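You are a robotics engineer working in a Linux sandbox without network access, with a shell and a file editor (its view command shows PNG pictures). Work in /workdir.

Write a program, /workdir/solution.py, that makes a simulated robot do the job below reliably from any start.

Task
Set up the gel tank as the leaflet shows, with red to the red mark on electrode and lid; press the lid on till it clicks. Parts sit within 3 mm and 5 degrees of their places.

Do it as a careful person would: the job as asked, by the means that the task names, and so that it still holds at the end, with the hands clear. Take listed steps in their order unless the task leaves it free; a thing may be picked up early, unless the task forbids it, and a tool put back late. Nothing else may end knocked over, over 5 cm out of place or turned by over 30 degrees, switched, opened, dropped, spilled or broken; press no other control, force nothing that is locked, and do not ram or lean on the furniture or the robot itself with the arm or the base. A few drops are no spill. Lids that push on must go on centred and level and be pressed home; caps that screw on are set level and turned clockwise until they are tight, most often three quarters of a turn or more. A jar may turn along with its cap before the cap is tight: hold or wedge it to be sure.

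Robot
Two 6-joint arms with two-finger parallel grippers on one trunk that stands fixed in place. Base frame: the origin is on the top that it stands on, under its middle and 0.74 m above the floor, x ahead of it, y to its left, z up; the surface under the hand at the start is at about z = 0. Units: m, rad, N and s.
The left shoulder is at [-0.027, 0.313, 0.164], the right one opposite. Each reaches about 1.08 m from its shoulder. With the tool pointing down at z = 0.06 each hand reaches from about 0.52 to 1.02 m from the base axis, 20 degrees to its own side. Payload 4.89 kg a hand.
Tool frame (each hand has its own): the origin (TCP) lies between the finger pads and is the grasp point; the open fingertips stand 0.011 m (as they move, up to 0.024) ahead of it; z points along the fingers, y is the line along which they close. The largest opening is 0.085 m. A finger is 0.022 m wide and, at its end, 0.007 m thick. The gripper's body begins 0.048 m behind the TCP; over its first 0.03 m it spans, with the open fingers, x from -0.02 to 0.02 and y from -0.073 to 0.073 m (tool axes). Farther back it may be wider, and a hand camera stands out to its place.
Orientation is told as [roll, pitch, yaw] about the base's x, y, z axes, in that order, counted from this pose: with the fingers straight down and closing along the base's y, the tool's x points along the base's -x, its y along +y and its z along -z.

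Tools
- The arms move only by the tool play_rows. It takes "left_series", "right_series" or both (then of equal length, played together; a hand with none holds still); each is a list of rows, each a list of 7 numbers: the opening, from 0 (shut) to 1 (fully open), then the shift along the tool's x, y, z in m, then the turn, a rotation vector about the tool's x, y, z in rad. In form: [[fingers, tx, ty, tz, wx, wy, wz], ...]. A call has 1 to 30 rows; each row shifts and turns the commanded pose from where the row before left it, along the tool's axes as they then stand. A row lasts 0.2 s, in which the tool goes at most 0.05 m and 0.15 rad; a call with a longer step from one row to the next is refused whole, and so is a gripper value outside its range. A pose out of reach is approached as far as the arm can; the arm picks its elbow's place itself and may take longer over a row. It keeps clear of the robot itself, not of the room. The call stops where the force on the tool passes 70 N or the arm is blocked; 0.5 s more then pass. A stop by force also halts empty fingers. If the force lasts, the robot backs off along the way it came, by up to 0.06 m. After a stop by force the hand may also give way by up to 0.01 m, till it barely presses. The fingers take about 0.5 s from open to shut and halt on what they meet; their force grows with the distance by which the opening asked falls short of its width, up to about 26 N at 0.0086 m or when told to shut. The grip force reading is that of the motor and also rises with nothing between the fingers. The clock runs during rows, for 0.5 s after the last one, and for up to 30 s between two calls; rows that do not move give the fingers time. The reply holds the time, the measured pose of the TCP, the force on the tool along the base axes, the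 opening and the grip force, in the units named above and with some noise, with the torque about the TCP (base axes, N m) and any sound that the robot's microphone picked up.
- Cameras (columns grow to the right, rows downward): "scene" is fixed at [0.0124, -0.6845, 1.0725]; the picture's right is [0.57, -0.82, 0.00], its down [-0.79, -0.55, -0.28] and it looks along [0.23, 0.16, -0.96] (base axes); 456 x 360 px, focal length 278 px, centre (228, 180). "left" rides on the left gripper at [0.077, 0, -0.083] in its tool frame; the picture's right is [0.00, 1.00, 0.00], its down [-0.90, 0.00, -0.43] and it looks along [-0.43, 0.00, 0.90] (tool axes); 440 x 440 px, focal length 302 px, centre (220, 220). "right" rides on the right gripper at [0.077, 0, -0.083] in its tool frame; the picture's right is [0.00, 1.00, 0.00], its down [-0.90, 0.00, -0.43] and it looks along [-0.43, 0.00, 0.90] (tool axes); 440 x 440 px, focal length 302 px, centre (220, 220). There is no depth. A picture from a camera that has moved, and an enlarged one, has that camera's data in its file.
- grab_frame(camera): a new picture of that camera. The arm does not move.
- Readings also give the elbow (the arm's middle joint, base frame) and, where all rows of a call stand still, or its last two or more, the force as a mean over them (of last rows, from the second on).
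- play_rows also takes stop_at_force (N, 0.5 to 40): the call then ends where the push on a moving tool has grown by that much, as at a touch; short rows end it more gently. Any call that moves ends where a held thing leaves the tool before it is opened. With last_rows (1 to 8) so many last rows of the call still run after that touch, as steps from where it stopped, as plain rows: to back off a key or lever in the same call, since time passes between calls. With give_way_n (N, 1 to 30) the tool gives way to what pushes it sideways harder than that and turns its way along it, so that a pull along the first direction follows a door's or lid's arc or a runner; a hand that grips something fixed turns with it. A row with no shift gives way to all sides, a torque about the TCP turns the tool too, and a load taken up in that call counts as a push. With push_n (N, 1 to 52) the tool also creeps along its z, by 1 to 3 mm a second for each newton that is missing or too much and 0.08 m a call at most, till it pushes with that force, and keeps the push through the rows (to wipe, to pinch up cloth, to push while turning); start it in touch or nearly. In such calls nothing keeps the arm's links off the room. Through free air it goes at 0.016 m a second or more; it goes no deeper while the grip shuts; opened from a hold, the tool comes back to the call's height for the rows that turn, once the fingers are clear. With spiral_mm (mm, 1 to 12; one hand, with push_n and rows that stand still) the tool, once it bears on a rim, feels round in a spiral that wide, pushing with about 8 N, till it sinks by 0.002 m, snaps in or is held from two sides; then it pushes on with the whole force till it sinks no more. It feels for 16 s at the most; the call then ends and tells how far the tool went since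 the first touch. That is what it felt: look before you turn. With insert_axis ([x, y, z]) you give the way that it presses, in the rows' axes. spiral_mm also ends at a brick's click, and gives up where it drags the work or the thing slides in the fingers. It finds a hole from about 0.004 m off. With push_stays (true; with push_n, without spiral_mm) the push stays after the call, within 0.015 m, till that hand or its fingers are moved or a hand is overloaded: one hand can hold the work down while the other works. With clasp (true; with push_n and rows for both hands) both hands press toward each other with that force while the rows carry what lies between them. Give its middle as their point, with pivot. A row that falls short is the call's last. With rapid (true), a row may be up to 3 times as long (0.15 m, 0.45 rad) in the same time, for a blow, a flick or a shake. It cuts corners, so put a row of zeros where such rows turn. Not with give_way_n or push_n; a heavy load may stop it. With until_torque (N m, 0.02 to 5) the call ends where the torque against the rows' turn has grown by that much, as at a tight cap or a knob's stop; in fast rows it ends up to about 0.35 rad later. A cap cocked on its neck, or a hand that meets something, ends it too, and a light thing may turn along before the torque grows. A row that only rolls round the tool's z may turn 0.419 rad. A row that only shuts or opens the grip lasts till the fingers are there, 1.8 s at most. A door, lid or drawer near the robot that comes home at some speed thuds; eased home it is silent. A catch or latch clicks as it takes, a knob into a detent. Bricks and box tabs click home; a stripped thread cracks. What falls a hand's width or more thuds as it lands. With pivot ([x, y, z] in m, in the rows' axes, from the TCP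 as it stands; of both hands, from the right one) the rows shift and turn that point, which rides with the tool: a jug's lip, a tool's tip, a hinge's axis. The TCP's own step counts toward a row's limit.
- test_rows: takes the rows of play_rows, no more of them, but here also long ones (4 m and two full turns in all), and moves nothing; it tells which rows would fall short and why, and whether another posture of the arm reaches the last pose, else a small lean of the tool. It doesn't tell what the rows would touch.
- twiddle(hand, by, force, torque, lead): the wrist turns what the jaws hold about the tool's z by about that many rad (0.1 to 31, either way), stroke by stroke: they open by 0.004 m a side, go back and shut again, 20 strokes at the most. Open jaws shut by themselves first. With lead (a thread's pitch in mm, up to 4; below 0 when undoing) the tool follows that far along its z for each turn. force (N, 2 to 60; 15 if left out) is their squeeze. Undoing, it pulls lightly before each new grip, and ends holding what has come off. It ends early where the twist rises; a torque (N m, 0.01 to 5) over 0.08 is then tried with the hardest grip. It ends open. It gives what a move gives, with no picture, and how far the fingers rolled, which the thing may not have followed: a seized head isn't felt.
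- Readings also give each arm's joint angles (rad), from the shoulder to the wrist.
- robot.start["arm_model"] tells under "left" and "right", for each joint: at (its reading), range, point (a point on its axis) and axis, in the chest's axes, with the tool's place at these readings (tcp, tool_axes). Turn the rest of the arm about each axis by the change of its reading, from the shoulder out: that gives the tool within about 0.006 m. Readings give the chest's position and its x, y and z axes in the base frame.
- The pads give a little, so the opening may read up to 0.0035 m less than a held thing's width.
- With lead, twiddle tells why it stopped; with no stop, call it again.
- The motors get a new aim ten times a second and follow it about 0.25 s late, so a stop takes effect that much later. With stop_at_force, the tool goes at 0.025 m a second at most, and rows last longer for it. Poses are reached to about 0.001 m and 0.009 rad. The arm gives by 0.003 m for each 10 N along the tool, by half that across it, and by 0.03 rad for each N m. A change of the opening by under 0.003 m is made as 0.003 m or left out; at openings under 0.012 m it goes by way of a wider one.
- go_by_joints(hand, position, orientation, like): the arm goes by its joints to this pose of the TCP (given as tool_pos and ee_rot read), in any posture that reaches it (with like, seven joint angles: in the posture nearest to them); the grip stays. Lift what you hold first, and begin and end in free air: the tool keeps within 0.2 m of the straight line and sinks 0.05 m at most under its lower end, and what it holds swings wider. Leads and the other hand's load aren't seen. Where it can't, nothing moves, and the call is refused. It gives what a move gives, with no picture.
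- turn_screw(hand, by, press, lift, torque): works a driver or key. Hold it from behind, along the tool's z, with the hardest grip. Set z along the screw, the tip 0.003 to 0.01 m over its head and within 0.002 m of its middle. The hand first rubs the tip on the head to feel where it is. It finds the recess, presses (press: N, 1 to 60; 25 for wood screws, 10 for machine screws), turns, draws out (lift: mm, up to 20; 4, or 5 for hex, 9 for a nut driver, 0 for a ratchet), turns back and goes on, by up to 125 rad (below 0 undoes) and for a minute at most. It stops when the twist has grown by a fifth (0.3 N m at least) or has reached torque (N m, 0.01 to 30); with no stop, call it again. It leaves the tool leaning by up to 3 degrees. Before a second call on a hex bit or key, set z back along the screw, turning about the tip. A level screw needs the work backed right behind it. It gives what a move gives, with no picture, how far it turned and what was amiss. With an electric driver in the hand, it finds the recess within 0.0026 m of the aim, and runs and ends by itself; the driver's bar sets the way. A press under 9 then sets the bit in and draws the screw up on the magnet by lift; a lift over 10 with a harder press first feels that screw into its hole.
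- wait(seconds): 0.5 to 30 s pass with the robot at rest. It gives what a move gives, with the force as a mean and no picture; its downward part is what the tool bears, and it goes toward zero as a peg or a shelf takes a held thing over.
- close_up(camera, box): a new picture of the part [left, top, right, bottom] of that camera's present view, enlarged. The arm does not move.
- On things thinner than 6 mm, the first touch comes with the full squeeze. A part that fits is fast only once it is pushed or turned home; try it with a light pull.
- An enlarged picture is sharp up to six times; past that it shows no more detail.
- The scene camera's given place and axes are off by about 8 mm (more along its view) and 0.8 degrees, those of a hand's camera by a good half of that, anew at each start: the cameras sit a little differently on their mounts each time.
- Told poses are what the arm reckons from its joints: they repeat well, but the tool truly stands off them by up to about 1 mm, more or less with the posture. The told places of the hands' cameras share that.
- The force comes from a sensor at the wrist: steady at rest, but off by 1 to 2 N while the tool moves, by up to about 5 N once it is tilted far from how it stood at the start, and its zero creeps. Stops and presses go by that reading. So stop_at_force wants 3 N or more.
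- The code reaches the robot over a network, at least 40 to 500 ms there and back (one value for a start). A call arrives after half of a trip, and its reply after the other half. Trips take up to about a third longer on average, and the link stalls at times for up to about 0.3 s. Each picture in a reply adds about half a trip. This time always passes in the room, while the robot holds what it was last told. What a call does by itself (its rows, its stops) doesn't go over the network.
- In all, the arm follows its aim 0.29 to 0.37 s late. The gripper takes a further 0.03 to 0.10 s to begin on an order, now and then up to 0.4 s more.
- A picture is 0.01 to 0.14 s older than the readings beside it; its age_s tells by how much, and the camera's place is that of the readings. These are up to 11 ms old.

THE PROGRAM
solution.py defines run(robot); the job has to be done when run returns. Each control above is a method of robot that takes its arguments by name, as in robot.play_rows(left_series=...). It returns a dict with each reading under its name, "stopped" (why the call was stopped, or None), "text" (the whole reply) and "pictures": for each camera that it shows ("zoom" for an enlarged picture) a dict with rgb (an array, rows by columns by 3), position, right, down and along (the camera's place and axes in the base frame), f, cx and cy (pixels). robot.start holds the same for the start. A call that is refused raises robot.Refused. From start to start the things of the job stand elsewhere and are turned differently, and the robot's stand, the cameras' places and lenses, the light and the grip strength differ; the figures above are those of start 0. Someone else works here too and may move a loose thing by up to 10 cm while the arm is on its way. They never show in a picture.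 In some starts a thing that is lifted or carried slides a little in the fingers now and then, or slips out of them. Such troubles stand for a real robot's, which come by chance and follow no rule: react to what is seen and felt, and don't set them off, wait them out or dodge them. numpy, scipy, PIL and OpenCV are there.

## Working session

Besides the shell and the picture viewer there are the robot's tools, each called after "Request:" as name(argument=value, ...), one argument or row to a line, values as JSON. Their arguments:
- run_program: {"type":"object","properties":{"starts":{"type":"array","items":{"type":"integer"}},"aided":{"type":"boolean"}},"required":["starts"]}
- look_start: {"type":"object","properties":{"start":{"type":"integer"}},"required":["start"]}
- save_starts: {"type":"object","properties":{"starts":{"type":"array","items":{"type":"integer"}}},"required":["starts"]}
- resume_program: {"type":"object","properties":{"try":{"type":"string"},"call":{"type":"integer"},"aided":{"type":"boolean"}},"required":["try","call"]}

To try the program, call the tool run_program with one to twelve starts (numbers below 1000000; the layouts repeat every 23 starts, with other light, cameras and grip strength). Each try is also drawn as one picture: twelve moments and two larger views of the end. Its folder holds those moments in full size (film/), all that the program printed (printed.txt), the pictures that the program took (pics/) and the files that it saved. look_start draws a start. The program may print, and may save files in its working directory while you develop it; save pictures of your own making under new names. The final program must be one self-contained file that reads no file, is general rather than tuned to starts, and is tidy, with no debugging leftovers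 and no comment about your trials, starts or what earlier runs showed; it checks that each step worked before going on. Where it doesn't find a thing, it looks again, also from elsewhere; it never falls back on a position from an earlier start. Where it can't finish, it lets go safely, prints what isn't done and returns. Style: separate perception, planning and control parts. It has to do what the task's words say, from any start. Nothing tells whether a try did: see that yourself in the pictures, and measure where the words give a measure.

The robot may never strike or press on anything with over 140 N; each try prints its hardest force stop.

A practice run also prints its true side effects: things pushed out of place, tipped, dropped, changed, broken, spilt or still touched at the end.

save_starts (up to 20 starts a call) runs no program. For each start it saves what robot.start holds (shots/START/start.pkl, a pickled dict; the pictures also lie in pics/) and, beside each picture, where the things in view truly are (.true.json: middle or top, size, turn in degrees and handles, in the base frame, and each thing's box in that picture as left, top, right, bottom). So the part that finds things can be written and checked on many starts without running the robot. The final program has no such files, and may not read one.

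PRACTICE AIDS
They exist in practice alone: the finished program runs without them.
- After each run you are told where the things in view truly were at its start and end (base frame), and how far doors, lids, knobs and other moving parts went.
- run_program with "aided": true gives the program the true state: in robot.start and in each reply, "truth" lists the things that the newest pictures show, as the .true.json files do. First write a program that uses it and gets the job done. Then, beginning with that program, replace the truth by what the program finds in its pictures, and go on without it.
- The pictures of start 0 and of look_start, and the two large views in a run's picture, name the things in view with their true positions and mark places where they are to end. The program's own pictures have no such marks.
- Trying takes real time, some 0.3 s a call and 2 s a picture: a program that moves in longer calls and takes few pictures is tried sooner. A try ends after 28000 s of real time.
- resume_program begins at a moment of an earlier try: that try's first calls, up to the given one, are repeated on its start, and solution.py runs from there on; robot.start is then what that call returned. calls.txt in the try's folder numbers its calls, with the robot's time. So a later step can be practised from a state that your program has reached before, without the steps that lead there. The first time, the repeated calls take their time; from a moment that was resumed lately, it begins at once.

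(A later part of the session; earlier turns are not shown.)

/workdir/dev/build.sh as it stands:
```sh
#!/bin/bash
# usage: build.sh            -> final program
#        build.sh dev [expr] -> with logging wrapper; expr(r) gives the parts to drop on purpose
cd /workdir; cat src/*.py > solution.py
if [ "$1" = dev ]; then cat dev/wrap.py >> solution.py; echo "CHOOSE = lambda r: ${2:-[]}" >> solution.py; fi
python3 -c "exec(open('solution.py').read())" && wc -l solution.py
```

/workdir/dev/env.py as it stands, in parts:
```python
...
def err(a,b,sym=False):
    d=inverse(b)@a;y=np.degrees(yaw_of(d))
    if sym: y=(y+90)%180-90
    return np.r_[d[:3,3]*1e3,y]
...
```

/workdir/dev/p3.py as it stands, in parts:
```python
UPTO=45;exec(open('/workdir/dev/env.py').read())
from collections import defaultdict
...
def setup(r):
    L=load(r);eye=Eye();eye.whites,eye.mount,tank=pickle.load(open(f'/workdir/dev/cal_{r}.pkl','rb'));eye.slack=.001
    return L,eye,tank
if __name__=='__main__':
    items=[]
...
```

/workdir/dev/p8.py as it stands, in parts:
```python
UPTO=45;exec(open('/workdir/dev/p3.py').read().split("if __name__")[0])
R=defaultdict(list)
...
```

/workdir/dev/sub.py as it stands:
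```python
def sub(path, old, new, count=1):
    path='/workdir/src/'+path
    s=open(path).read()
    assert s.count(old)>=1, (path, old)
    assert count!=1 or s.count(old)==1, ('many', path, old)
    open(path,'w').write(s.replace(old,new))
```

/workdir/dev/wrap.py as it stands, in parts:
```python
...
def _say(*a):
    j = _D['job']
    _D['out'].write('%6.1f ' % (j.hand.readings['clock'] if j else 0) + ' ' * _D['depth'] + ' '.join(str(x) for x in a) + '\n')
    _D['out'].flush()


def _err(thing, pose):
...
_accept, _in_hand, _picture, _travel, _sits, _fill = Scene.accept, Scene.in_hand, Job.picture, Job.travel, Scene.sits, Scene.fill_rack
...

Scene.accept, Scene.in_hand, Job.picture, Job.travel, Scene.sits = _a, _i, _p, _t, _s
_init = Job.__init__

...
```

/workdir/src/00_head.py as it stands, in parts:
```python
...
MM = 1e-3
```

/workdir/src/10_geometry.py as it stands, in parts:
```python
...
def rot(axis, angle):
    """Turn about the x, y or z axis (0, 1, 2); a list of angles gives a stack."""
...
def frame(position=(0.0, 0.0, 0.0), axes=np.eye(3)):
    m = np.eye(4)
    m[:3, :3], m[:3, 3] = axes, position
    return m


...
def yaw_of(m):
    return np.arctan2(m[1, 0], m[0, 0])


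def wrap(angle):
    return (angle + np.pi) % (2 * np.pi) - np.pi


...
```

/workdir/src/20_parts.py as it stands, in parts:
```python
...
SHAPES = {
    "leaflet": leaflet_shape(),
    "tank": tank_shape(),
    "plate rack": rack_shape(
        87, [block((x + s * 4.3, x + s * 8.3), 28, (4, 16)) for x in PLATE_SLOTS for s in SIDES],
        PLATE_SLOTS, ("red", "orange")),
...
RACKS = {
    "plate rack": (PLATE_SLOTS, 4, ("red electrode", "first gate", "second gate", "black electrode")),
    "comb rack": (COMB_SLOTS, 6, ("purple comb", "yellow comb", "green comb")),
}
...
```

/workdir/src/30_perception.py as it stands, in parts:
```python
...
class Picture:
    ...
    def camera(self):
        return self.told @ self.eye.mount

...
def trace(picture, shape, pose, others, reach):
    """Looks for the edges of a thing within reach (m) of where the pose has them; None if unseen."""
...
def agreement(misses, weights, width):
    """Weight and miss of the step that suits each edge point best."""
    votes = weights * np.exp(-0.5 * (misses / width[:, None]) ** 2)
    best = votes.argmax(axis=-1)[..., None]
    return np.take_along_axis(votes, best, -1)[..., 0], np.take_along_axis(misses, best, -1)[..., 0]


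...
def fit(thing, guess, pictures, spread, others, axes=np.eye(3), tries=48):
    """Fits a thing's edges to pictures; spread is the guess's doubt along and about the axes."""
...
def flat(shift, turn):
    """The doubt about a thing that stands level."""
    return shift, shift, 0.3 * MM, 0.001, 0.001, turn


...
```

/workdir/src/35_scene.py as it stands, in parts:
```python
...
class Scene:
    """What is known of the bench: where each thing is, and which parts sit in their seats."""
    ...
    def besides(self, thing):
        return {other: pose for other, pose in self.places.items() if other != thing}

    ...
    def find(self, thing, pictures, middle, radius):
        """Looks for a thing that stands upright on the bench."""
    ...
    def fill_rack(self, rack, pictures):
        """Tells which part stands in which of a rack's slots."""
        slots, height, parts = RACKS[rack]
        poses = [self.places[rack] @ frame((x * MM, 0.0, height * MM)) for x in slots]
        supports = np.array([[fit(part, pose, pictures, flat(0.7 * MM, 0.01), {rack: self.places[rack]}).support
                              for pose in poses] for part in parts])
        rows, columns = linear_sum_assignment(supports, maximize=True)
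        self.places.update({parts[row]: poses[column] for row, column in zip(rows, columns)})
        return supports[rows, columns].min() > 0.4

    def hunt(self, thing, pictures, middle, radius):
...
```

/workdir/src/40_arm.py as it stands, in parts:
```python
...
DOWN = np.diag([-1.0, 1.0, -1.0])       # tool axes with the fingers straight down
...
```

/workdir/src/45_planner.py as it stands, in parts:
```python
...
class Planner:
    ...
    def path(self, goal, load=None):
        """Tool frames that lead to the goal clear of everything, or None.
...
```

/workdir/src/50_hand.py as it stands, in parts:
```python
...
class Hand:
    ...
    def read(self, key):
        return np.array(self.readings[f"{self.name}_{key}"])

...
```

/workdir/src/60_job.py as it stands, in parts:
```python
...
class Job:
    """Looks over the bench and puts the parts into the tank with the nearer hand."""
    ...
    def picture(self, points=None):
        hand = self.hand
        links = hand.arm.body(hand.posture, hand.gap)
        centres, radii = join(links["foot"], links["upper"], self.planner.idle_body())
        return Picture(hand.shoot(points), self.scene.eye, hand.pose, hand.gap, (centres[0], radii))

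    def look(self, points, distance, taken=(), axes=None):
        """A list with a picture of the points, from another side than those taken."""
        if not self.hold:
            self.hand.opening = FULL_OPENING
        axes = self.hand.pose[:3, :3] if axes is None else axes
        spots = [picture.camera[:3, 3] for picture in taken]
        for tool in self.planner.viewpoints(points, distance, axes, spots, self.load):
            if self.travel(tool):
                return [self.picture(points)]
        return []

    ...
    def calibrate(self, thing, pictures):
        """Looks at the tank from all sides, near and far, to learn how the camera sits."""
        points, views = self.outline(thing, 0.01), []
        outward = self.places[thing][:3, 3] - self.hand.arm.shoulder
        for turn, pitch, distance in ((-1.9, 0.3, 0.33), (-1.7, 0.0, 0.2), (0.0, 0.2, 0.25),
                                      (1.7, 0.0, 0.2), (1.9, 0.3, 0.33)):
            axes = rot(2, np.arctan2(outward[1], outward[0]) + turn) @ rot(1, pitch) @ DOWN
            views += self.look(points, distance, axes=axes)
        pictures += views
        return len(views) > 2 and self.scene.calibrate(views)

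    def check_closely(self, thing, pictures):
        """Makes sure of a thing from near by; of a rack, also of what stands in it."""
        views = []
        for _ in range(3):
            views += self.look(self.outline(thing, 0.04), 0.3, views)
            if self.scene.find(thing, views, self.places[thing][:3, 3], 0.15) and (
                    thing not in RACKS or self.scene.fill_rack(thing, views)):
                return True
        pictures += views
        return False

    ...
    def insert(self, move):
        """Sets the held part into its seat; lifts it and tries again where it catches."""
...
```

View /workdir/dev/m.png

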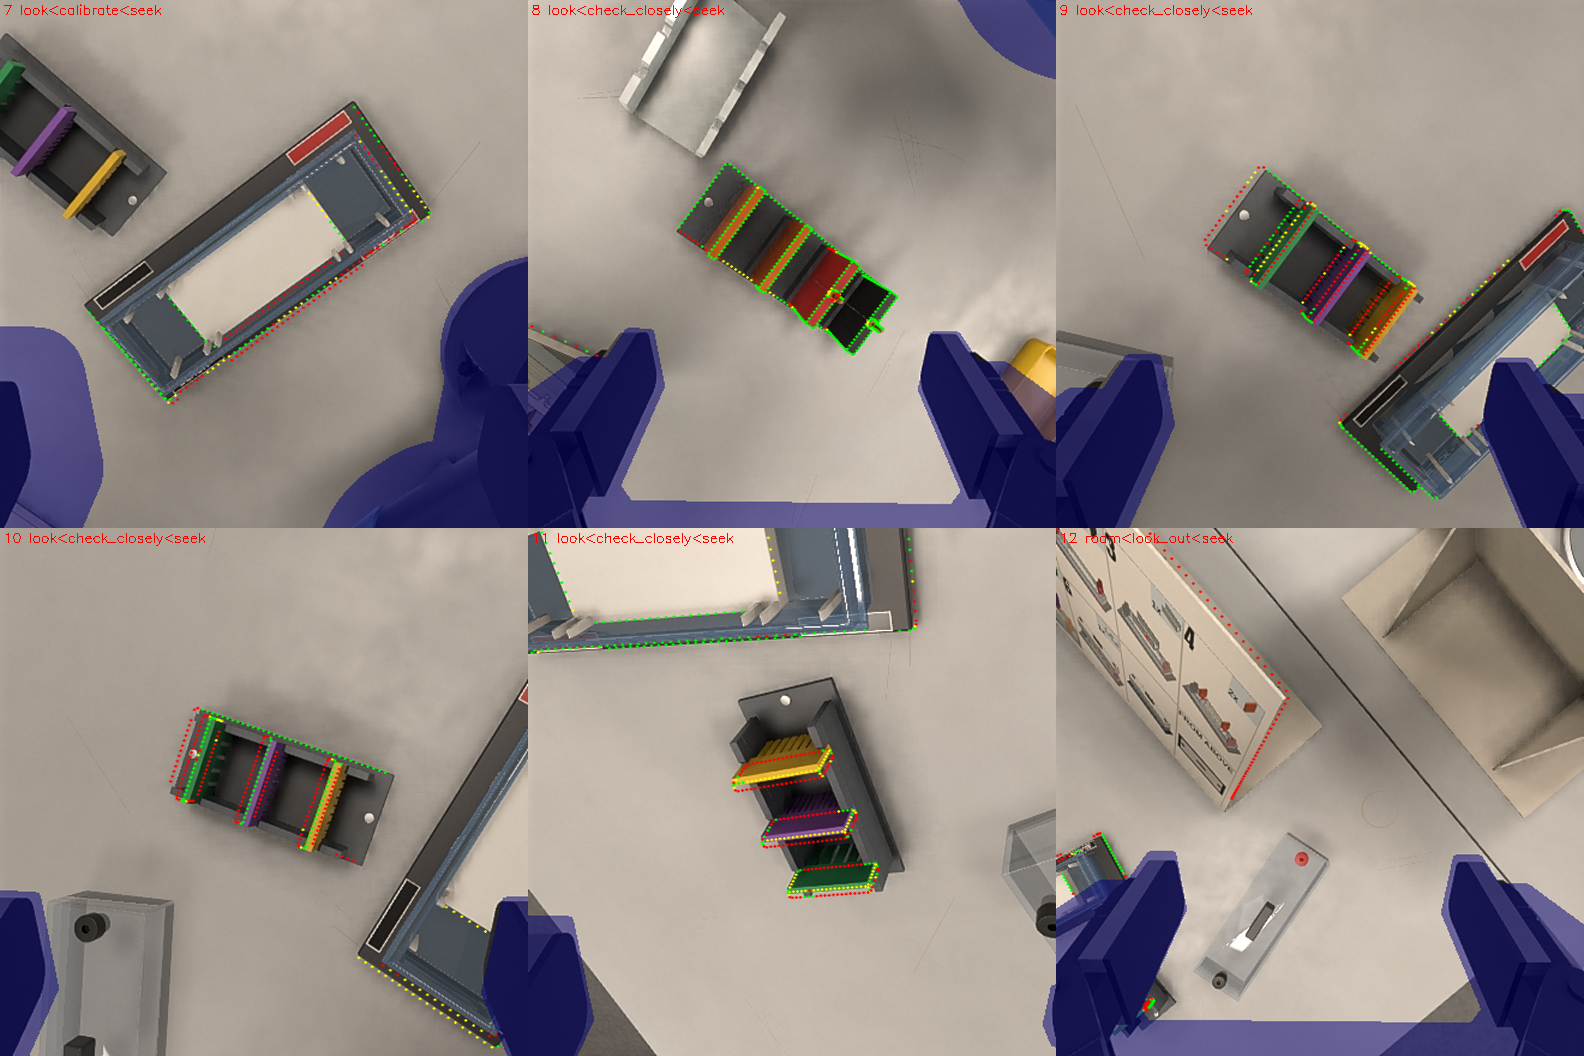

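```bash
cd /workdir && export OMP_NUM_THREADS=1 OPENBLAS_NUM_THREADS=1; python3 - <<'E'
import sys;sys.path.insert(0,'dev')
from sub import sub
sub('35_scene.py','''        """Tells which part stands in which of a rack's slots."""
        slots, height, parts = RACKS[rack]
        poses = [self.places[rack] @ frame((x * MM, 0.0, height * MM)) for x in slots]
        supports = np.array([[fit(part, pose, pictures, flat(0.7 * MM, 0.01), {rack: self.places[rack]}).support
                              for pose in poses] for part in parts])
        rows, columns = linear_sum_assignment(supports, maximize=True)
        self.places.update({parts[row]: poses[column] for row, column in zip(rows, columns)})
        return supports[rows, columns].min() > 0.4
''','''        """Tells which part stands in which of a rack's slots; False if they don't show there."""
        slots, height, parts = RACKS[rack]
        poses = [self.places[rack] @ frame((x * MM, 0.0, height * MM)) for x in slots]
        sightings = [[fit(part, pose, pictures, flat(0.002, 0.02), self.places) for pose in poses] for part in parts]
        supports = np.array([[sighting.support for sighting in row] for row in sightings])
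        pairs = list(zip(*linear_sum_assignment(supports, maximize=True)))
        if sorted(supports[pair] for pair in pairs)[1] < 0.5:
            return False
        shift = frame(np.median([(sightings[i][j].pose - poses[j])[:3, 3] for i, j in pairs], axis=0))
        self.places[rack] = shift @ self.places[rack]
        self.places.update({parts[i]: shift @ poses[j] for i, j in pairs})
        return True
''')
sub('60_job.py','''            if self.scene.find(thing, views, self.places[thing][:3, 3], 0.15) and (
                    thing not in RACKS or self.scene.fill_rack(thing, views)):
                return True
''','''            if views and (self.scene.fill_rack(thing, views) if thing in RACKS
                          else self.scene.find(thing, views, self.places[thing][:3, 3], 0.15)):
                return True
''')
sub('60_job.py','''        axes = self.hand.pose[:3, :3] if axes is None else axes
        spots = [picture.camera[:3, 3] for picture in taken]
''','''        heading = yaw_of(self.hand.pose[:3, :3] @ DOWN) if heading is None else heading
        axes, spots = rot(2, heading) @ rot(1, pitch) @ DOWN, [picture.camera[:3, 3] for picture in taken]
''')
sub('60_job.py','taken=(), axes=None):','taken=(), heading=None, pitch=0.35):')
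sub('60_job.py','''            axes = rot(2, np.arctan2(outward[1], outward[0]) + turn) @ rot(1, pitch) @ DOWN
            views += self.look(points, distance, axes=axes)
''','''            views += self.look(points, distance, (), np.arctan2(outward[1], outward[0]) + turn, pitch)
''')
E
python3 - <<'E'
s=open('/workdir/dev/wrap.py').read()
s=s.replace("Scene.accept, Scene.in_hand, Job.picture, Job.travel, Scene.sits = _a, _i, _p, _t, _s\n",'''def _f(self, rack, pictures):
    old = self.places[rack]; r = _fill(self, rack, pictures)
    _say('fill', rack, r, (self.places[rack] - old)[:3, 3] * 1e3, [(k[:5], round(fit(k, self.places[k], pictures, flat(.001, .01), self.besides(k)).support, 2), _err(k, self.places[k])[:22]) for k in RACKS[rack][2] if r])
    return r


Scene.accept, Scene.in_hand, Job.picture, Job.travel, Scene.sits, Scene.fill_rack = _a, _i, _p, _t, _s, _f
''')
open('/workdir/dev/wrap.py','w').write(s)
E
cat > /tmp/q.py <<'E'
UPTO=60;exec(open('/workdir/dev/p3.py').read().split("if __name__")[0].replace('UPTO=45;',''))
items=[]
for r in RUNS:
    L,eye,tank=setup(r);T=[e for e in L if e['tag']=='calib'][0]['places'];sh=frame((tank-T['tank'])[:3,3])
    S=[picture(e,eye) for e in L if e['tag'] in('survey','calib')]
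    s=fit('leaflet',sh@T['leaflet'],S,flat(.003,.01),{});print(r,round(s.support,2),s.count,err(s.pose,sh@T['leaflet']))
    for p in S: items.append((p,sh@T['leaflet']))
G=defaultdict(list);E=SHAPES['leaflet'].edges
for p,pose in items:
    o=trace(p,SHAPES['leaflet'],pose,{},.012)
    if o is None: continue
    v,m=agreement(o.steps,o.weights,12*o.blur);mm=m/np.linalg.norm(o.moves,axis=1)*1e3
    for q,a,b in zip(o.points*1e3,v,mm):
        G['top' if q[2]>264 else 'foot' if q[2]<1 else 'side%d'%(q[2]//90)].append((a,b))
for k in sorted(G):
    a=np.array(G[k]);ok=a[:,0]>.25;print(k,len(a),a[:,0].mean().round(2),np.percentile(a[ok,1],[10,30,50,70,90]))
E
python3 /tmp/q.py; dev/build.sh dev
```

```text
011_start0 0.66 156 [1.55 2.15 0.36 0.6 ]
010_start1 0.78 177 [-1.91  2.45  0.47  0.14]
011_start2 0.38 149 [-0.23  2.61  0.08 -0.16]
011_start3 0.64 208 [ 0.57  1.19  0.02 -0.13]
011_start4 0.85 148 [0.72 2.08 0.12 0.22]
011_start5 0.78 119 [-1.41  2.42  0.13 -0.24]
010_start6 0.5 216 [ 0.6   1.96  0.09 -0.11]
011_start7 0.52 218 [3.46 1.74 0.42 0.09]
011_start8 0.89 154 [-0.56  1.8   0.06  0.12]
011_start9 0.73 263 [-0.52  2.9   0.3  -0.01]
011_start10 0.49 180 [0.58 0.83 0.13 0.88]
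011_start11 0.5 193 [ 0.34  1.08  0.3  -0.1 ]
011_start12 0.75 118 [ 2.18  2.46 -0.01  0.15]
011_start13 0.55 172 [-1.65  4.56 -0.11  0.17]
foot 1802 0.88 [-3.35 -2.54 -1.95 -1.48 -0.29]
side0 250 0.63 [-2.57 -0.59  0.78  1.84  7.23]
side1 143 0.45 [-0.77 -0.29  0.36  1.25  7.89]
side2 71 0.74 [-1.66 -0.76 -0.16  0.23  1.52]
top 190 0.65 [-3.37 -2.62 -2.12 -1.82 -0.85]
2155 solution.py
```

Request:
run_program(
  starts=[0,1,2,4,5,6,7,8,9,10,11,12],
  aided=true,
)

```text
start 0: the program ran to its end; ended at 381 s after 227 calls; force stops 0; side effects: none; picture: runs/014_start0/film.png
truly, at the start (base frame, m): gel tank middle [0.154, -0.638, 0.024], turned 169.0 degrees; gel carrier middle [0.22, -0.376, 0.018], turned 5.0 degrees; black electrode plate middle [0.29, -0.177, 0.038], turned -90.0 degrees; red electrode plate middle [0.29, -0.219, 0.038], turned -90.0 degrees; casting gate middle [0.29, -0.261, 0.025], turned -90.0 degrees; casting gate middle [0.29, -0.303, 0.025], turned -90.0 degrees; green well comb middle [0.18, -0.842, 0.028], turned -90.0 degrees; purple well comb middle [0.18, -0.8, 0.028], turned -90.0 degrees; safety lid middle [0.402, -0.85, 0.032], turned 16.0 degrees; gel tank leaflet middle [0.535, -0.49, 0.133], turned -89.0 degrees
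truly, at the end (base frame, m): gel tank middle [0.154, -0.639, 0.024], turned 169.0 degrees; gel carrier middle [0.154, -0.64, 0.044], turned -11.0 degrees; black electrode plate middle [0.25, -0.658, 0.048], turned 169.0 degrees; red electrode plate middle [0.058, -0.622, 0.048], turned -11.0 degrees; casting gate middle [0.21, -0.649, 0.047], turned 169.0 degrees; casting gate middle [0.098, -0.629, 0.047], turned 169.0 degrees; green well comb middle [0.182, -0.645, 0.054], turned -10.0 degrees; yellow well comb middle [0.154, -0.64, 0.054], turned -11.0 degrees; purple well comb middle [0.127, -0.635, 0.054], turned -11.0 degrees; safety lid middle [0.154, -0.639, 0.072], turned 169.0 degrees; gel tank leaflet middle [0.535, -0.49, 0.133], turned -89.0 degrees; clamp bar middle [0.22, 0.4, 0.105], turned -90.0 degrees; electrode cover middle [0.22, 0.4, 0.1], turned -90.0 degrees
Seated: ['red electrode', 'black electrode', 'carrier', 'first gate', 'second gate', 'purple comb', 'yellow comb', 'green comb', 'lid'] True

start 1: the program ran to its end; ended at 629 s after 298 calls; force stops 0; side effects: none; picture: runs/014_start1/film.png
truly, at the start (base frame, m): gel tank middle [0.63, 0.283, 0.024], turned 133.0 degrees; gel carrier middle [0.503, 0.197, 0.018], turned 163.0 degrees; black electrode plate middle [0.238, 0.153, 0.038], turned 45.0 degrees; red electrode plate middle [0.268, 0.183, 0.038], turned 45.0 degrees; casting gate middle [0.298, 0.213, 0.025], turned 45.0 degrees; casting gate middle [0.327, 0.243, 0.025], turned 45.0 degrees; green well comb middle [0.786, 0.546, 0.028], turned 45.0 degrees; yellow well comb middle [0.727, 0.486, 0.028], turned 45.0 degrees; purple well comb middle [0.757, 0.516, 0.028], turned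 45.0 degrees; safety lid middle [0.652, 0.699, 0.032], turned 1.0 degrees; gel tank leaflet middle [0.359, 0.51, 0.133], turned 41.0 degrees
truly, at the end (base frame, m): gel tank middle [0.63, 0.283, 0.024], turned 133.0 degrees; gel carrier middle [0.63, 0.282, 0.044], turned 133.0 degrees; black electrode plate middle [0.697, 0.211, 0.048], turned 133.0 degrees; red electrode plate middle [0.564, 0.355, 0.048], turned 133.0 degrees; casting gate middle [0.591, 0.325, 0.047], turned 133.0 degrees; casting gate middle [0.669, 0.241, 0.047], turned 133.0 degrees; green well comb middle [0.786, 0.546, 0.028], turned 45.0 degrees; yellow well comb middle [0.727, 0.486, 0.028], turned 45.0 degrees; purple well comb middle [0.707, 0.366, 0.003], turned 32.0 degrees; safety lid middle [0.652, 0.699, 0.032], turned 1.0 degrees; gel tank leaflet middle [0.359, 0.51, 0.133], turned 41.0 degrees
Looking again: the second gate slipped out of the fingers.
Looking again: the purple comb slipped out of the fingers.
Looking again: the fingers missed the purple comb.
Stopped: the purple comb could not be put in.
Seated: ['red electrode', 'black electrode', 'carrier', 'first gate', 'second gate'] False

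start 2: the program ran to its end; ended at 361 s after 207 calls; force stops 0; side effects: none; picture: runs/014_start2/film.png
truly, at the start (base frame, m): gel tank middle [0.237, -0.574, 0.024], turned 89.0 degrees; gel carrier middle [0.383, -0.399, 0.018], turned -130.0 degrees; black electrode plate middle [0.34, -0.177, 0.038], turned -90.0 degrees; red electrode plate middle [0.34, -0.219, 0.038], turned -90.0 degrees; casting gate middle [0.34, -0.261, 0.025], turned -90.0 degrees; casting gate middle [0.34, -0.303, 0.025], turned -90.0 degrees; green well comb middle [0.23, -0.842, 0.028], turned -90.0 degrees; yellow well comb middle [0.23, -0.758, 0.028], turned -90.0 degrees; purple well comb middle [0.23, -0.8, 0.028], turned -90.0 degrees; safety lid middle [0.393, -0.789, 0.032], turned 92.0 degrees; scrap dish middle [0.29, 0.1, 0.013], turned -90.0 degrees
truly, at the end (base frame, m): gel tank middle [0.237, -0.574, 0.024], turned 89.0 degrees; gel carrier middle [0.237, -0.574, 0.044], turned -91.0 degrees; black electrode plate middle [0.235, -0.672, 0.048], turned -91.0 degrees; red electrode plate middle [0.239, -0.476, 0.048], turned -91.0 degrees; casting gate middle [0.238, -0.517, 0.047], turned -91.0 degrees; casting gate middle [0.236, -0.631, 0.047], turned -91.0 degrees; green well comb middle [0.236, -0.603, 0.054], turned -91.0 degrees; yellow well comb middle [0.237, -0.575, 0.054], turned -91.0 degrees; purple well comb middle [0.237, -0.546, 0.054], turned -91.0 degrees; safety lid middle [0.237, -0.574, 0.072], turned 89.0 degrees; gel tank leaflet middle [0.574, -0.457, 0.133], turned -93.0 degrees
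Seated: ['red electrode', 'black electrode', 'carrier', 'first gate', 'second gate', 'purple comb', 'yellow comb', 'green comb', 'lid'] True

start 4: the program ran to its end; ended at 360 s after 220 calls; force stops 0; side effects: none; picture: runs/014_start4/film.png
truly, at the start (base frame, m): gel tank middle [0.619, 0.269, 0.024], turned 157.0 degrees; gel carrier middle [0.115, 0.157, 0.018], turned 126.0 degrees; black electrode plate middle [0.238, 0.153, 0.038], turned 45.0 degrees; red electrode plate middle [0.268, 0.183, 0.038], turned 45.0 degrees; casting gate middle [0.298, 0.213, 0.025], turned 45.0 degrees; casting gate middle [0.327, 0.243, 0.025], turned 45.0 degrees; green well comb middle [0.786, 0.546, 0.028], turned 45.0 degrees; yellow well comb middle [0.727, 0.486, 0.028], turned 45.0 degrees; purple well comb middle [0.757, 0.516, 0.028], turned 45.0 degrees; safety lid middle [0.629, 0.555, 0.032], turned 49.0 degrees; gel tank leaflet middle [0.414, 0.639, 0.133], turned 57.0 degrees
truly, at the end (base frame, m): gel tank middle [0.619, 0.268, 0.024], turned 157.0 degrees; gel carrier middle [0.619, 0.268, 0.044], turned 157.0 degrees; black electrode plate middle [0.71, 0.23, 0.048], turned 157.0 degrees; red electrode plate middle [0.529, 0.306, 0.048], turned 157.0 degrees; casting gate middle [0.672, 0.246, 0.047], turned -23.0 degrees; casting gate middle [0.567, 0.291, 0.047], turned -23.0 degrees; green well comb middle [0.645, 0.256, 0.054], turned -23.0 degrees; yellow well comb middle [0.619, 0.267, 0.054], turned -23.0 degrees; purple well comb middle [0.593, 0.278, 0.054], turned -23.0 degrees; safety lid middle [0.619, 0.268, 0.072], turned 157.0 degrees
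Seated: ['red electrode', 'black electrode', 'carrier', 'first gate', 'second gate', 'purple comb', 'yellow comb', 'green comb', 'lid'] True

start 5: the program ran to its end; ended at 347 s after 208 calls; force stops 0; side effects: none; picture: runs/014_start5/film.png
truly, at the start (base frame, m): gel tank middle [0.798, 0.369, 0.024], turned 100.0 degrees; gel carrier middle [0.3, 0.443, 0.018], turned 12.0 degrees; black electrode plate middle [0.38, 0.295, 0.038], turned 45.0 degrees; red electrode plate middle [0.409, 0.325, 0.038], turned 45.0 degrees; casting gate middle [0.439, 0.354, 0.025], turned 45.0 degrees; casting gate middle [0.469, 0.384, 0.025], turned 45.0 degrees; green well comb middle [0.928, 0.687, 0.028], turned 45.0 degrees; yellow well comb middle [0.868, 0.628, 0.028], turned 45.0 degrees; purple well comb middle [0.898, 0.658, 0.028], turned 45.0 degrees; safety lid middle [0.904, 0.819, 0.032], turned -140.0 degrees; gel tank leaflet middle [0.505, 0.673, 0.133], turned 50.0 degrees
truly, at the end (base frame, m): gel tank middle [0.798, 0.37, 0.024], turned 100.0 degrees; gel carrier middle [0.799, 0.369, 0.044], turned -80.0 degrees; black electrode plate middle [0.815, 0.273, 0.048], turned 100.0 degrees; red electrode plate middle [0.782, 0.466, 0.048], turned 100.0 degrees; casting gate middle [0.789, 0.426, 0.047], turned 100.0 degrees; casting gate middle [0.808, 0.313, 0.047], turned 100.0 degrees; green well comb middle [0.804, 0.341, 0.054], turned -80.0 degrees; yellow well comb middle [0.799, 0.369, 0.054], turned 100.0 degrees; purple well comb middle [0.794, 0.396, 0.054], turned 100.0 degrees; safety lid middle [0.798, 0.37, 0.072], turned 100.0 degrees; gel tank leaflet middle [0.505, 0.673, 0.133], turned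 50.0 degrees
Seated: ['red electrode', 'black electrode', 'carrier', 'first gate', 'second gate', 'purple comb', 'yellow comb', 'green comb', 'lid'] True

start 6: the program ran to its end; ended at 118 s after 36 calls; force stops 0; side effects: none; picture: runs/014_start6/film.png
truly, at the start (base frame, m): gel tank middle [0.279, -0.504, 0.024], turned 18.0 degrees; gel carrier middle [0.215, -0.283, 0.018], turned -161.0 degrees; black electrode plate middle [0.34, -0.177, 0.038], turned -90.0 degrees; red electrode plate middle [0.34, -0.219, 0.038], turned -90.0 degrees; casting gate middle [0.34, -0.261, 0.025], turned -90.0 degrees; casting gate middle [0.34, -0.303, 0.025], turned -90.0 degrees; green well comb middle [0.23, -0.842, 0.028], turned -90.0 degrees; yellow well comb middle [0.23, -0.758, 0.028], turned -90.0 degrees; purple well comb middle [0.23, -0.8, 0.028], turned -90.0 degrees; safety lid middle [0.393, -0.869, 0.032], turned 136.0 degrees; scrap dish middle [0.29, 0.1, 0.013], turned -90.0 degrees; crusted electrode middle [0.42, 0.2, 0.023], turned -90.0 degrees
truly, at the end (base frame, m): gel tank middle [0.279, -0.504, 0.024], turned 18.0 degrees; gel carrier middle [0.215, -0.283, 0.018], turned -161.0 degrees; black electrode plate middle [0.34, -0.177, 0.038], turned -90.0 degrees; red electrode plate middle [0.34, -0.219, 0.038], turned -90.0 degrees; casting gate middle [0.34, -0.261, 0.025], turned -90.0 degrees; casting gate middle [0.34, -0.303, 0.025], turned -90.0 degrees; green well comb middle [0.23, -0.842, 0.028], turned -90.0 degrees; yellow well comb middle [0.23, -0.758, 0.028], turned -90.0 degrees; purple well comb middle [0.23, -0.8, 0.028], turned -90.0 degrees; safety lid middle [0.393, -0.869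, 0.032], turned 136.0 degrees
Stopped: not all things of the job were found.
Traceback (most recent call last):
  File "solution.py", line 2142, in run
    _run(_Spy(robot))
    ~~~~^^^^^^^^^^^^^
  File "solution.py", line 1992, in run
    job.withdraw()
    ~~~~~~~~~~~~^^
  File "solution.py", line 2044, in g
    r = f(self, *a, **k)
  File "solution.py", line 1983, in withdraw
    self.look(self.outline("tank"), 0.3)
              ~~~~~~~~~~~~^^^^^^^^
  File "solution.py", line 1705, in outline
    return carry(self.places[thing], corners(SHAPES[thing].bounds + [[0], [margin]]))
                 ~~~~~~~~~~~^^^^^^^
KeyError: 'tank'

start 7: the program ran to its end; ended at 400 s after 208 calls; force stops 0; side effects: none; picture: runs/014_start7/film.png
truly, at the start (base frame, m): gel tank middle [0.284, -0.581, 0.024], turned 25.0 degrees; gel carrier middle [0.223, -0.136, 0.018], turned 75.0 degrees; black electrode plate middle [0.34, -0.177, 0.038], turned -90.0 degrees; red electrode plate middle [0.34, -0.219, 0.038], turned -90.0 degrees; casting gate middle [0.34, -0.261, 0.025], turned -90.0 degrees; casting gate middle [0.34, -0.303, 0.025], turned -90.0 degrees; green well comb middle [0.23, -0.842, 0.028], turned -90.0 degrees; yellow well comb middle [0.23, -0.758, 0.028], turned -90.0 degrees; purple well comb middle [0.23, -0.8, 0.028], turned -90.0 degrees; safety lid middle [0.38, -0.913, 0.032], turned 133.0 degrees; scrap dish middle [0.29, 0.1, 0.013], turned -90.0 degrees; crusted electrode middle [0.42, 0.2, 0.023], turned -90.0 degrees; clamp nut middle [0.27, 0.312, 0.12], turned -90.0 degrees
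truly, at the end (base frame, m): gel tank middle [0.283, -0.58, 0.024], turned 25.0 degrees; gel carrier middle [0.283, -0.58, 0.044], turned 25.0 degrees; black electrode plate middle [0.195, -0.622, 0.048], turned -155.0 degrees; red electrode plate middle [0.371, -0.538, 0.048], turned -155.0 degrees; casting gate middle [0.335, -0.556, 0.047], turned -155.0 degrees; casting gate middle [0.231, -0.604, 0.047], turned -155.0 degrees; green well comb middle [0.258, -0.591, 0.054], turned -155.0 degrees; yellow well comb middle [0.283, -0.579, 0.054], turned -155.0 degrees; purple well comb middle [0.308, -0.567, 0.054], turned -155.0 degrees; safety lid middle [0.283, -0.58, 0.072], turned 25.0 degrees; gel tank leaflet middle [0.59, -0.476, 0.133], turned -83.0 degrees
Seated: ['red electrode', 'black electrode', 'carrier', 'first gate', 'second gate', 'purple comb', 'yellow comb', 'green comb', 'lid'] True

start 8: the program ran to its end; ended at 363 s after 217 calls; force stops 0; side effects: none; picture: runs/014_start8/film.png
truly, at the start (base frame, m): gel tank middle [0.607, 0.321, 0.024], turned -20.0 degrees; gel carrier middle [0.427, 0.149, 0.018], turned 172.0 degrees; black electrode plate middle [0.238, 0.153, 0.038], turned 45.0 degrees; red electrode plate middle [0.268, 0.183, 0.038], turned 45.0 degrees; casting gate middle [0.298, 0.213, 0.025], turned 45.0 degrees; casting gate middle [0.327, 0.243, 0.025], turned 45.0 degrees; green well comb middle [0.786, 0.546, 0.028], turned 45.0 degrees; yellow well comb middle [0.727, 0.486, 0.028], turned 45.0 degrees; purple well comb middle [0.757, 0.516, 0.028], turned 45.0 degrees; safety lid middle [0.679, 0.609, 0.032], turned -135.0 degrees; gel tank leaflet middle [0.373, 0.635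, 0.133], turned 44.0 degrees
truly, at the end (base frame, m): gel tank middle [0.607, 0.322, 0.024], turned -20.0 degrees; gel carrier middle [0.608, 0.322, 0.044], turned 160.0 degrees; black electrode plate middle [0.515, 0.355, 0.048], turned 160.0 degrees; red electrode plate middle [0.7, 0.289, 0.048], turned -20.0 degrees; casting gate middle [0.662, 0.303, 0.047], turned -19.0 degrees; casting gate middle [0.554, 0.342, 0.047], turned -20.0 degrees; green well comb middle [0.582, 0.332, 0.054], turned -20.0 degrees; yellow well comb middle [0.608, 0.323, 0.054], turned -20.0 degrees; purple well comb middle [0.634, 0.313, 0.054], turned -20.0 degrees; safety lid middle [0.607, 0.322, 0.072], turned -20.0 degrees; gel tank leaflet middle [0.373, 0.635, 0.133], turned 44.0 degrees
Looking again: the fingers missed the lid.
Seated: ['red electrode', 'black electrode', 'carrier', 'first gate', 'second gate', 'purple comb', 'yellow comb', 'green comb', 'lid'] True

start 9: the program ran to its end; ended at 476 s after 251 calls; force stops 0; side effects: none; picture: runs/014_start9/film.png
truly, at the start (base frame, m): gel tank middle [0.491, 0.306, 0.024], turned 162.0 degrees; gel carrier middle [0.101, 0.177, 0.018], turned -85.0 degrees; black electrode plate middle [0.238, 0.153, 0.038], turned 45.0 degrees; red electrode plate middle [0.268, 0.183, 0.038], turned 45.0 degrees; casting gate middle [0.298, 0.213, 0.025], turned 45.0 degrees; casting gate middle [0.327, 0.242, 0.025], turned 45.0 degrees; green well comb middle [0.786, 0.546, 0.028], turned 45.0 degrees; yellow well comb middle [0.727, 0.486, 0.028], turned 45.0 degrees; purple well comb middle [0.757, 0.516, 0.028], turned 45.0 degrees; safety lid middle [0.643, 0.723, 0.032],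 turned -67.0 degrees; gel tank leaflet middle [0.336, 0.575, 0.133], turned 42.0 degrees; rotor leaflet middle [0.252, 0.992, 0.133], turned -135.0 degrees
truly, at the end (base frame, m): gel tank middle [0.491, 0.306, 0.024], turned 162.0 degrees; gel carrier middle [0.491, 0.306, 0.044], turned -18.0 degrees; black electrode plate middle [0.583, 0.276, 0.048], turned 162.0 degrees; red electrode plate middle [0.397, 0.337, 0.048], turned 162.0 degrees; casting gate middle [0.545, 0.289, 0.047], turned -18.0 degrees; casting gate middle [0.436, 0.323, 0.047], turned -18.0 degrees; green well comb middle [0.518, 0.297, 0.054], turned -18.0 degrees; yellow well comb middle [0.491, 0.306, 0.054], turned -18.0 degrees; purple well comb middle [0.465, 0.315, 0.054], turned -18.0 degrees; safety lid middle [0.491, 0.306, 0.072], turned 162.0 degrees; gel tank leaflet middle [0.336, 0.575, 0.133], turned 42.0 degrees
Looking again: the first gate slipped out of the fingers.
Seated: ['red electrode', 'black electrode', 'carrier', 'first gate', 'second gate', 'purple comb', 'yellow comb', 'green comb', 'lid'] True

start 10: the program ran to its end; ended at 423 s after 233 calls; force stops 0; side effects: none; picture: runs/014_start10/film.png
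truly, at the start (base frame, m): gel tank middle [0.297, -0.605, 0.025], turned -121.0 degrees; gel carrier middle [0.179, -0.224, 0.018], turned -169.0 degrees; black electrode plate middle [0.34, -0.177, 0.038], turned -90.0 degrees; red electrode plate middle [0.34, -0.219, 0.038], turned -90.0 degrees; casting gate middle [0.34, -0.261, 0.025], turned -90.0 degrees; casting gate middle [0.34, -0.303, 0.025], turned -90.0 degrees; green well comb middle [0.23, -0.842, 0.028], turned -90.0 degrees; yellow well comb middle [0.23, -0.758, 0.028], turned -90.0 degrees; purple well comb middle [0.23, -0.8, 0.028], turned -90.0 degrees; safety lid middle [0.476, -0.875, 0.032], turned 23.0 degrees; gel tank leaflet middle [0.589, -0.491, 0.133], turned -91.0 degrees; scrap dish middle [0.29, 0.1, 0.013], turned -90.0 degrees; crusted electrode middle [0.42, 0.2, 0.023], turned -90.0 degrees; clamp nut middle [0.27, 0.312, 0.12], turned -90.0 degrees
truly, at the end (base frame, m): gel tank middle [0.297, -0.606, 0.025], turned -121.0 degrees; gel carrier middle [0.297, -0.606, 0.045], turned 59.0 degrees; black electrode plate middle [0.347, -0.522, 0.048], turned -121.0 degrees; red electrode plate middle [0.246, -0.69, 0.048], turned -121.0 degrees; casting gate middle [0.326, -0.557, 0.047], turned -121.0 degrees; casting gate middle [0.266, -0.655, 0.048], turned -121.0 degrees; green well comb middle [0.311, -0.583, 0.054], turned -121.0 degrees; yellow well comb middle [0.297, -0.607, 0.055], turned -121.0 degrees; purple well comb middle [0.282, -0.63, 0.055], turned -121.0 degrees; safety lid middle [0.297, -0.606, 0.073], turned -122.0 degrees; gel tank leaflet middle [0.589, -0.491, 0.133], turned -91.0 degrees
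Seated: ['red electrode', 'black electrode', 'carrier', 'first gate', 'second gate', 'purple comb', 'yellow comb', 'green comb', 'lid'] True

start 11: the program ran to its end; ended at 169 s after 56 calls; force stops 0; side effects: none; picture: runs/014_start11/film.png
truly, at the start (base frame, m): gel tank middle [0.109, -0.658, 0.024], turned 178.0 degrees; gel carrier middle [0.35, -0.592, 0.018], turned 84.0 degrees; black electrode plate middle [0.29, -0.227, 0.038], turned -90.0 degrees; red electrode plate middle [0.29, -0.269, 0.038], turned -90.0 degrees; casting gate middle [0.29, -0.311, 0.025], turned -90.0 degrees; casting gate middle [0.29, -0.353, 0.025], turned -90.0 degrees; green well comb middle [0.18, -0.892, 0.028], turned -90.0 degrees; yellow well comb middle [0.18, -0.808, 0.028], turned -90.0 degrees; purple well comb middle [0.18, -0.85, 0.028], turned -90.0 degrees; safety lid middle [0.301, -0.849, 0.032], turned -92.0 degrees; crusted electrode middle [0.37, 0.15, 0.023], turned -90.0 degrees; scrap dish middle [0.24, 0.05, 0.013], turned -90.0 degrees; gel tank leaflet middle [0.498, -0.565, 0.133], turned -90.0 degrees
truly, at the end (base frame, m): gel tank middle [0.109, -0.658, 0.024], turned 178.0 degrees; gel carrier middle [0.35, -0.592, 0.018], turned 84.0 degrees; green well comb middle [0.18, -0.892, 0.028], turned -90.0 degrees; yellow well comb middle [0.18, -0.808, 0.028], turned -90.0 degrees; purple well comb middle [0.18, -0.85, 0.028], turned -90.0 degrees; safety lid middle [0.301, -0.849, 0.032], turned -92.0 degrees; clamp bar middle [0.22, 0.35, 0.105], turned -90.0 degrees; electrode cover middle [0.22, 0.35, 0.1], turned -90.0 degrees
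Stopped: not all things of the job were found.
Seated: [] False

start 12: the program ran to its end; ended at 628 s after 339 calls; force stops 0; side effects: none; picture: runs/014_start12/film.png
truly, at the start (base frame, m): gel tank middle [0.454, 0.195, 0.024], turned 142.0 degrees; gel carrier middle [0.322, 0.063, 0.018], turned -56.0 degrees; black electrode plate middle [0.168, 0.083, 0.038], turned 45.0 degrees; red electrode plate middle [0.197, 0.112, 0.038], turned 45.0 degrees; casting gate middle [0.227, 0.142, 0.025], turned 45.0 degrees; casting gate middle [0.257, 0.172, 0.025], turned 45.0 degrees; green well comb middle [0.716, 0.475, 0.028], turned 45.0 degrees; yellow well comb middle [0.656, 0.416, 0.028], turned 45.0 degrees; purple well comb middle [0.686, 0.445, 0.028], turned 45.0 degrees; safety lid middle [0.814, 0.516, 0.032], turned -49.0 degrees; gel tank leaflet middle [0.356, 0.554, 0.133], turned 29.0 degrees
truly, at the end (base frame, m): gel tank middle [0.454, 0.195, 0.024], turned 143.0 degrees; gel carrier middle [0.454, 0.195, 0.044], turned -37.0 degrees; black electrode plate middle [0.531, 0.136, 0.048], turned 142.0 degrees; red electrode plate middle [0.376, 0.255, 0.048], turned 142.0 degrees; casting gate middle [0.5, 0.161, 0.047], turned 142.0 degrees; casting gate middle [0.409, 0.23, 0.047], turned 142.0 degrees; green well comb middle [0.716, 0.475, 0.028], turned 45.0 degrees; yellow well comb middle [0.66, 0.141, 0.003], turned -60.0 degrees; purple well comb middle [0.431, 0.212, 0.054], turned -37.0 degrees; safety lid middle [0.814, 0.516, 0.032], turned -49.0 degrees; gel tank leaflet middle [0.356, 0.554, 0.133], turned 29.0 degrees
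Looking again: the first gate slipped out of the fingers.
Looking again: the first gate slipped out of the fingers.
Looking again: the yellow comb slipped out of the fingers.
Looking again: the yellow comb slipped out of the fingers.
Stopped: the yellow comb could not be put in.
Seated: ['red electrode', 'black electrode', 'carrier', 'first gate', 'second gate', 'purple comb'] False
```

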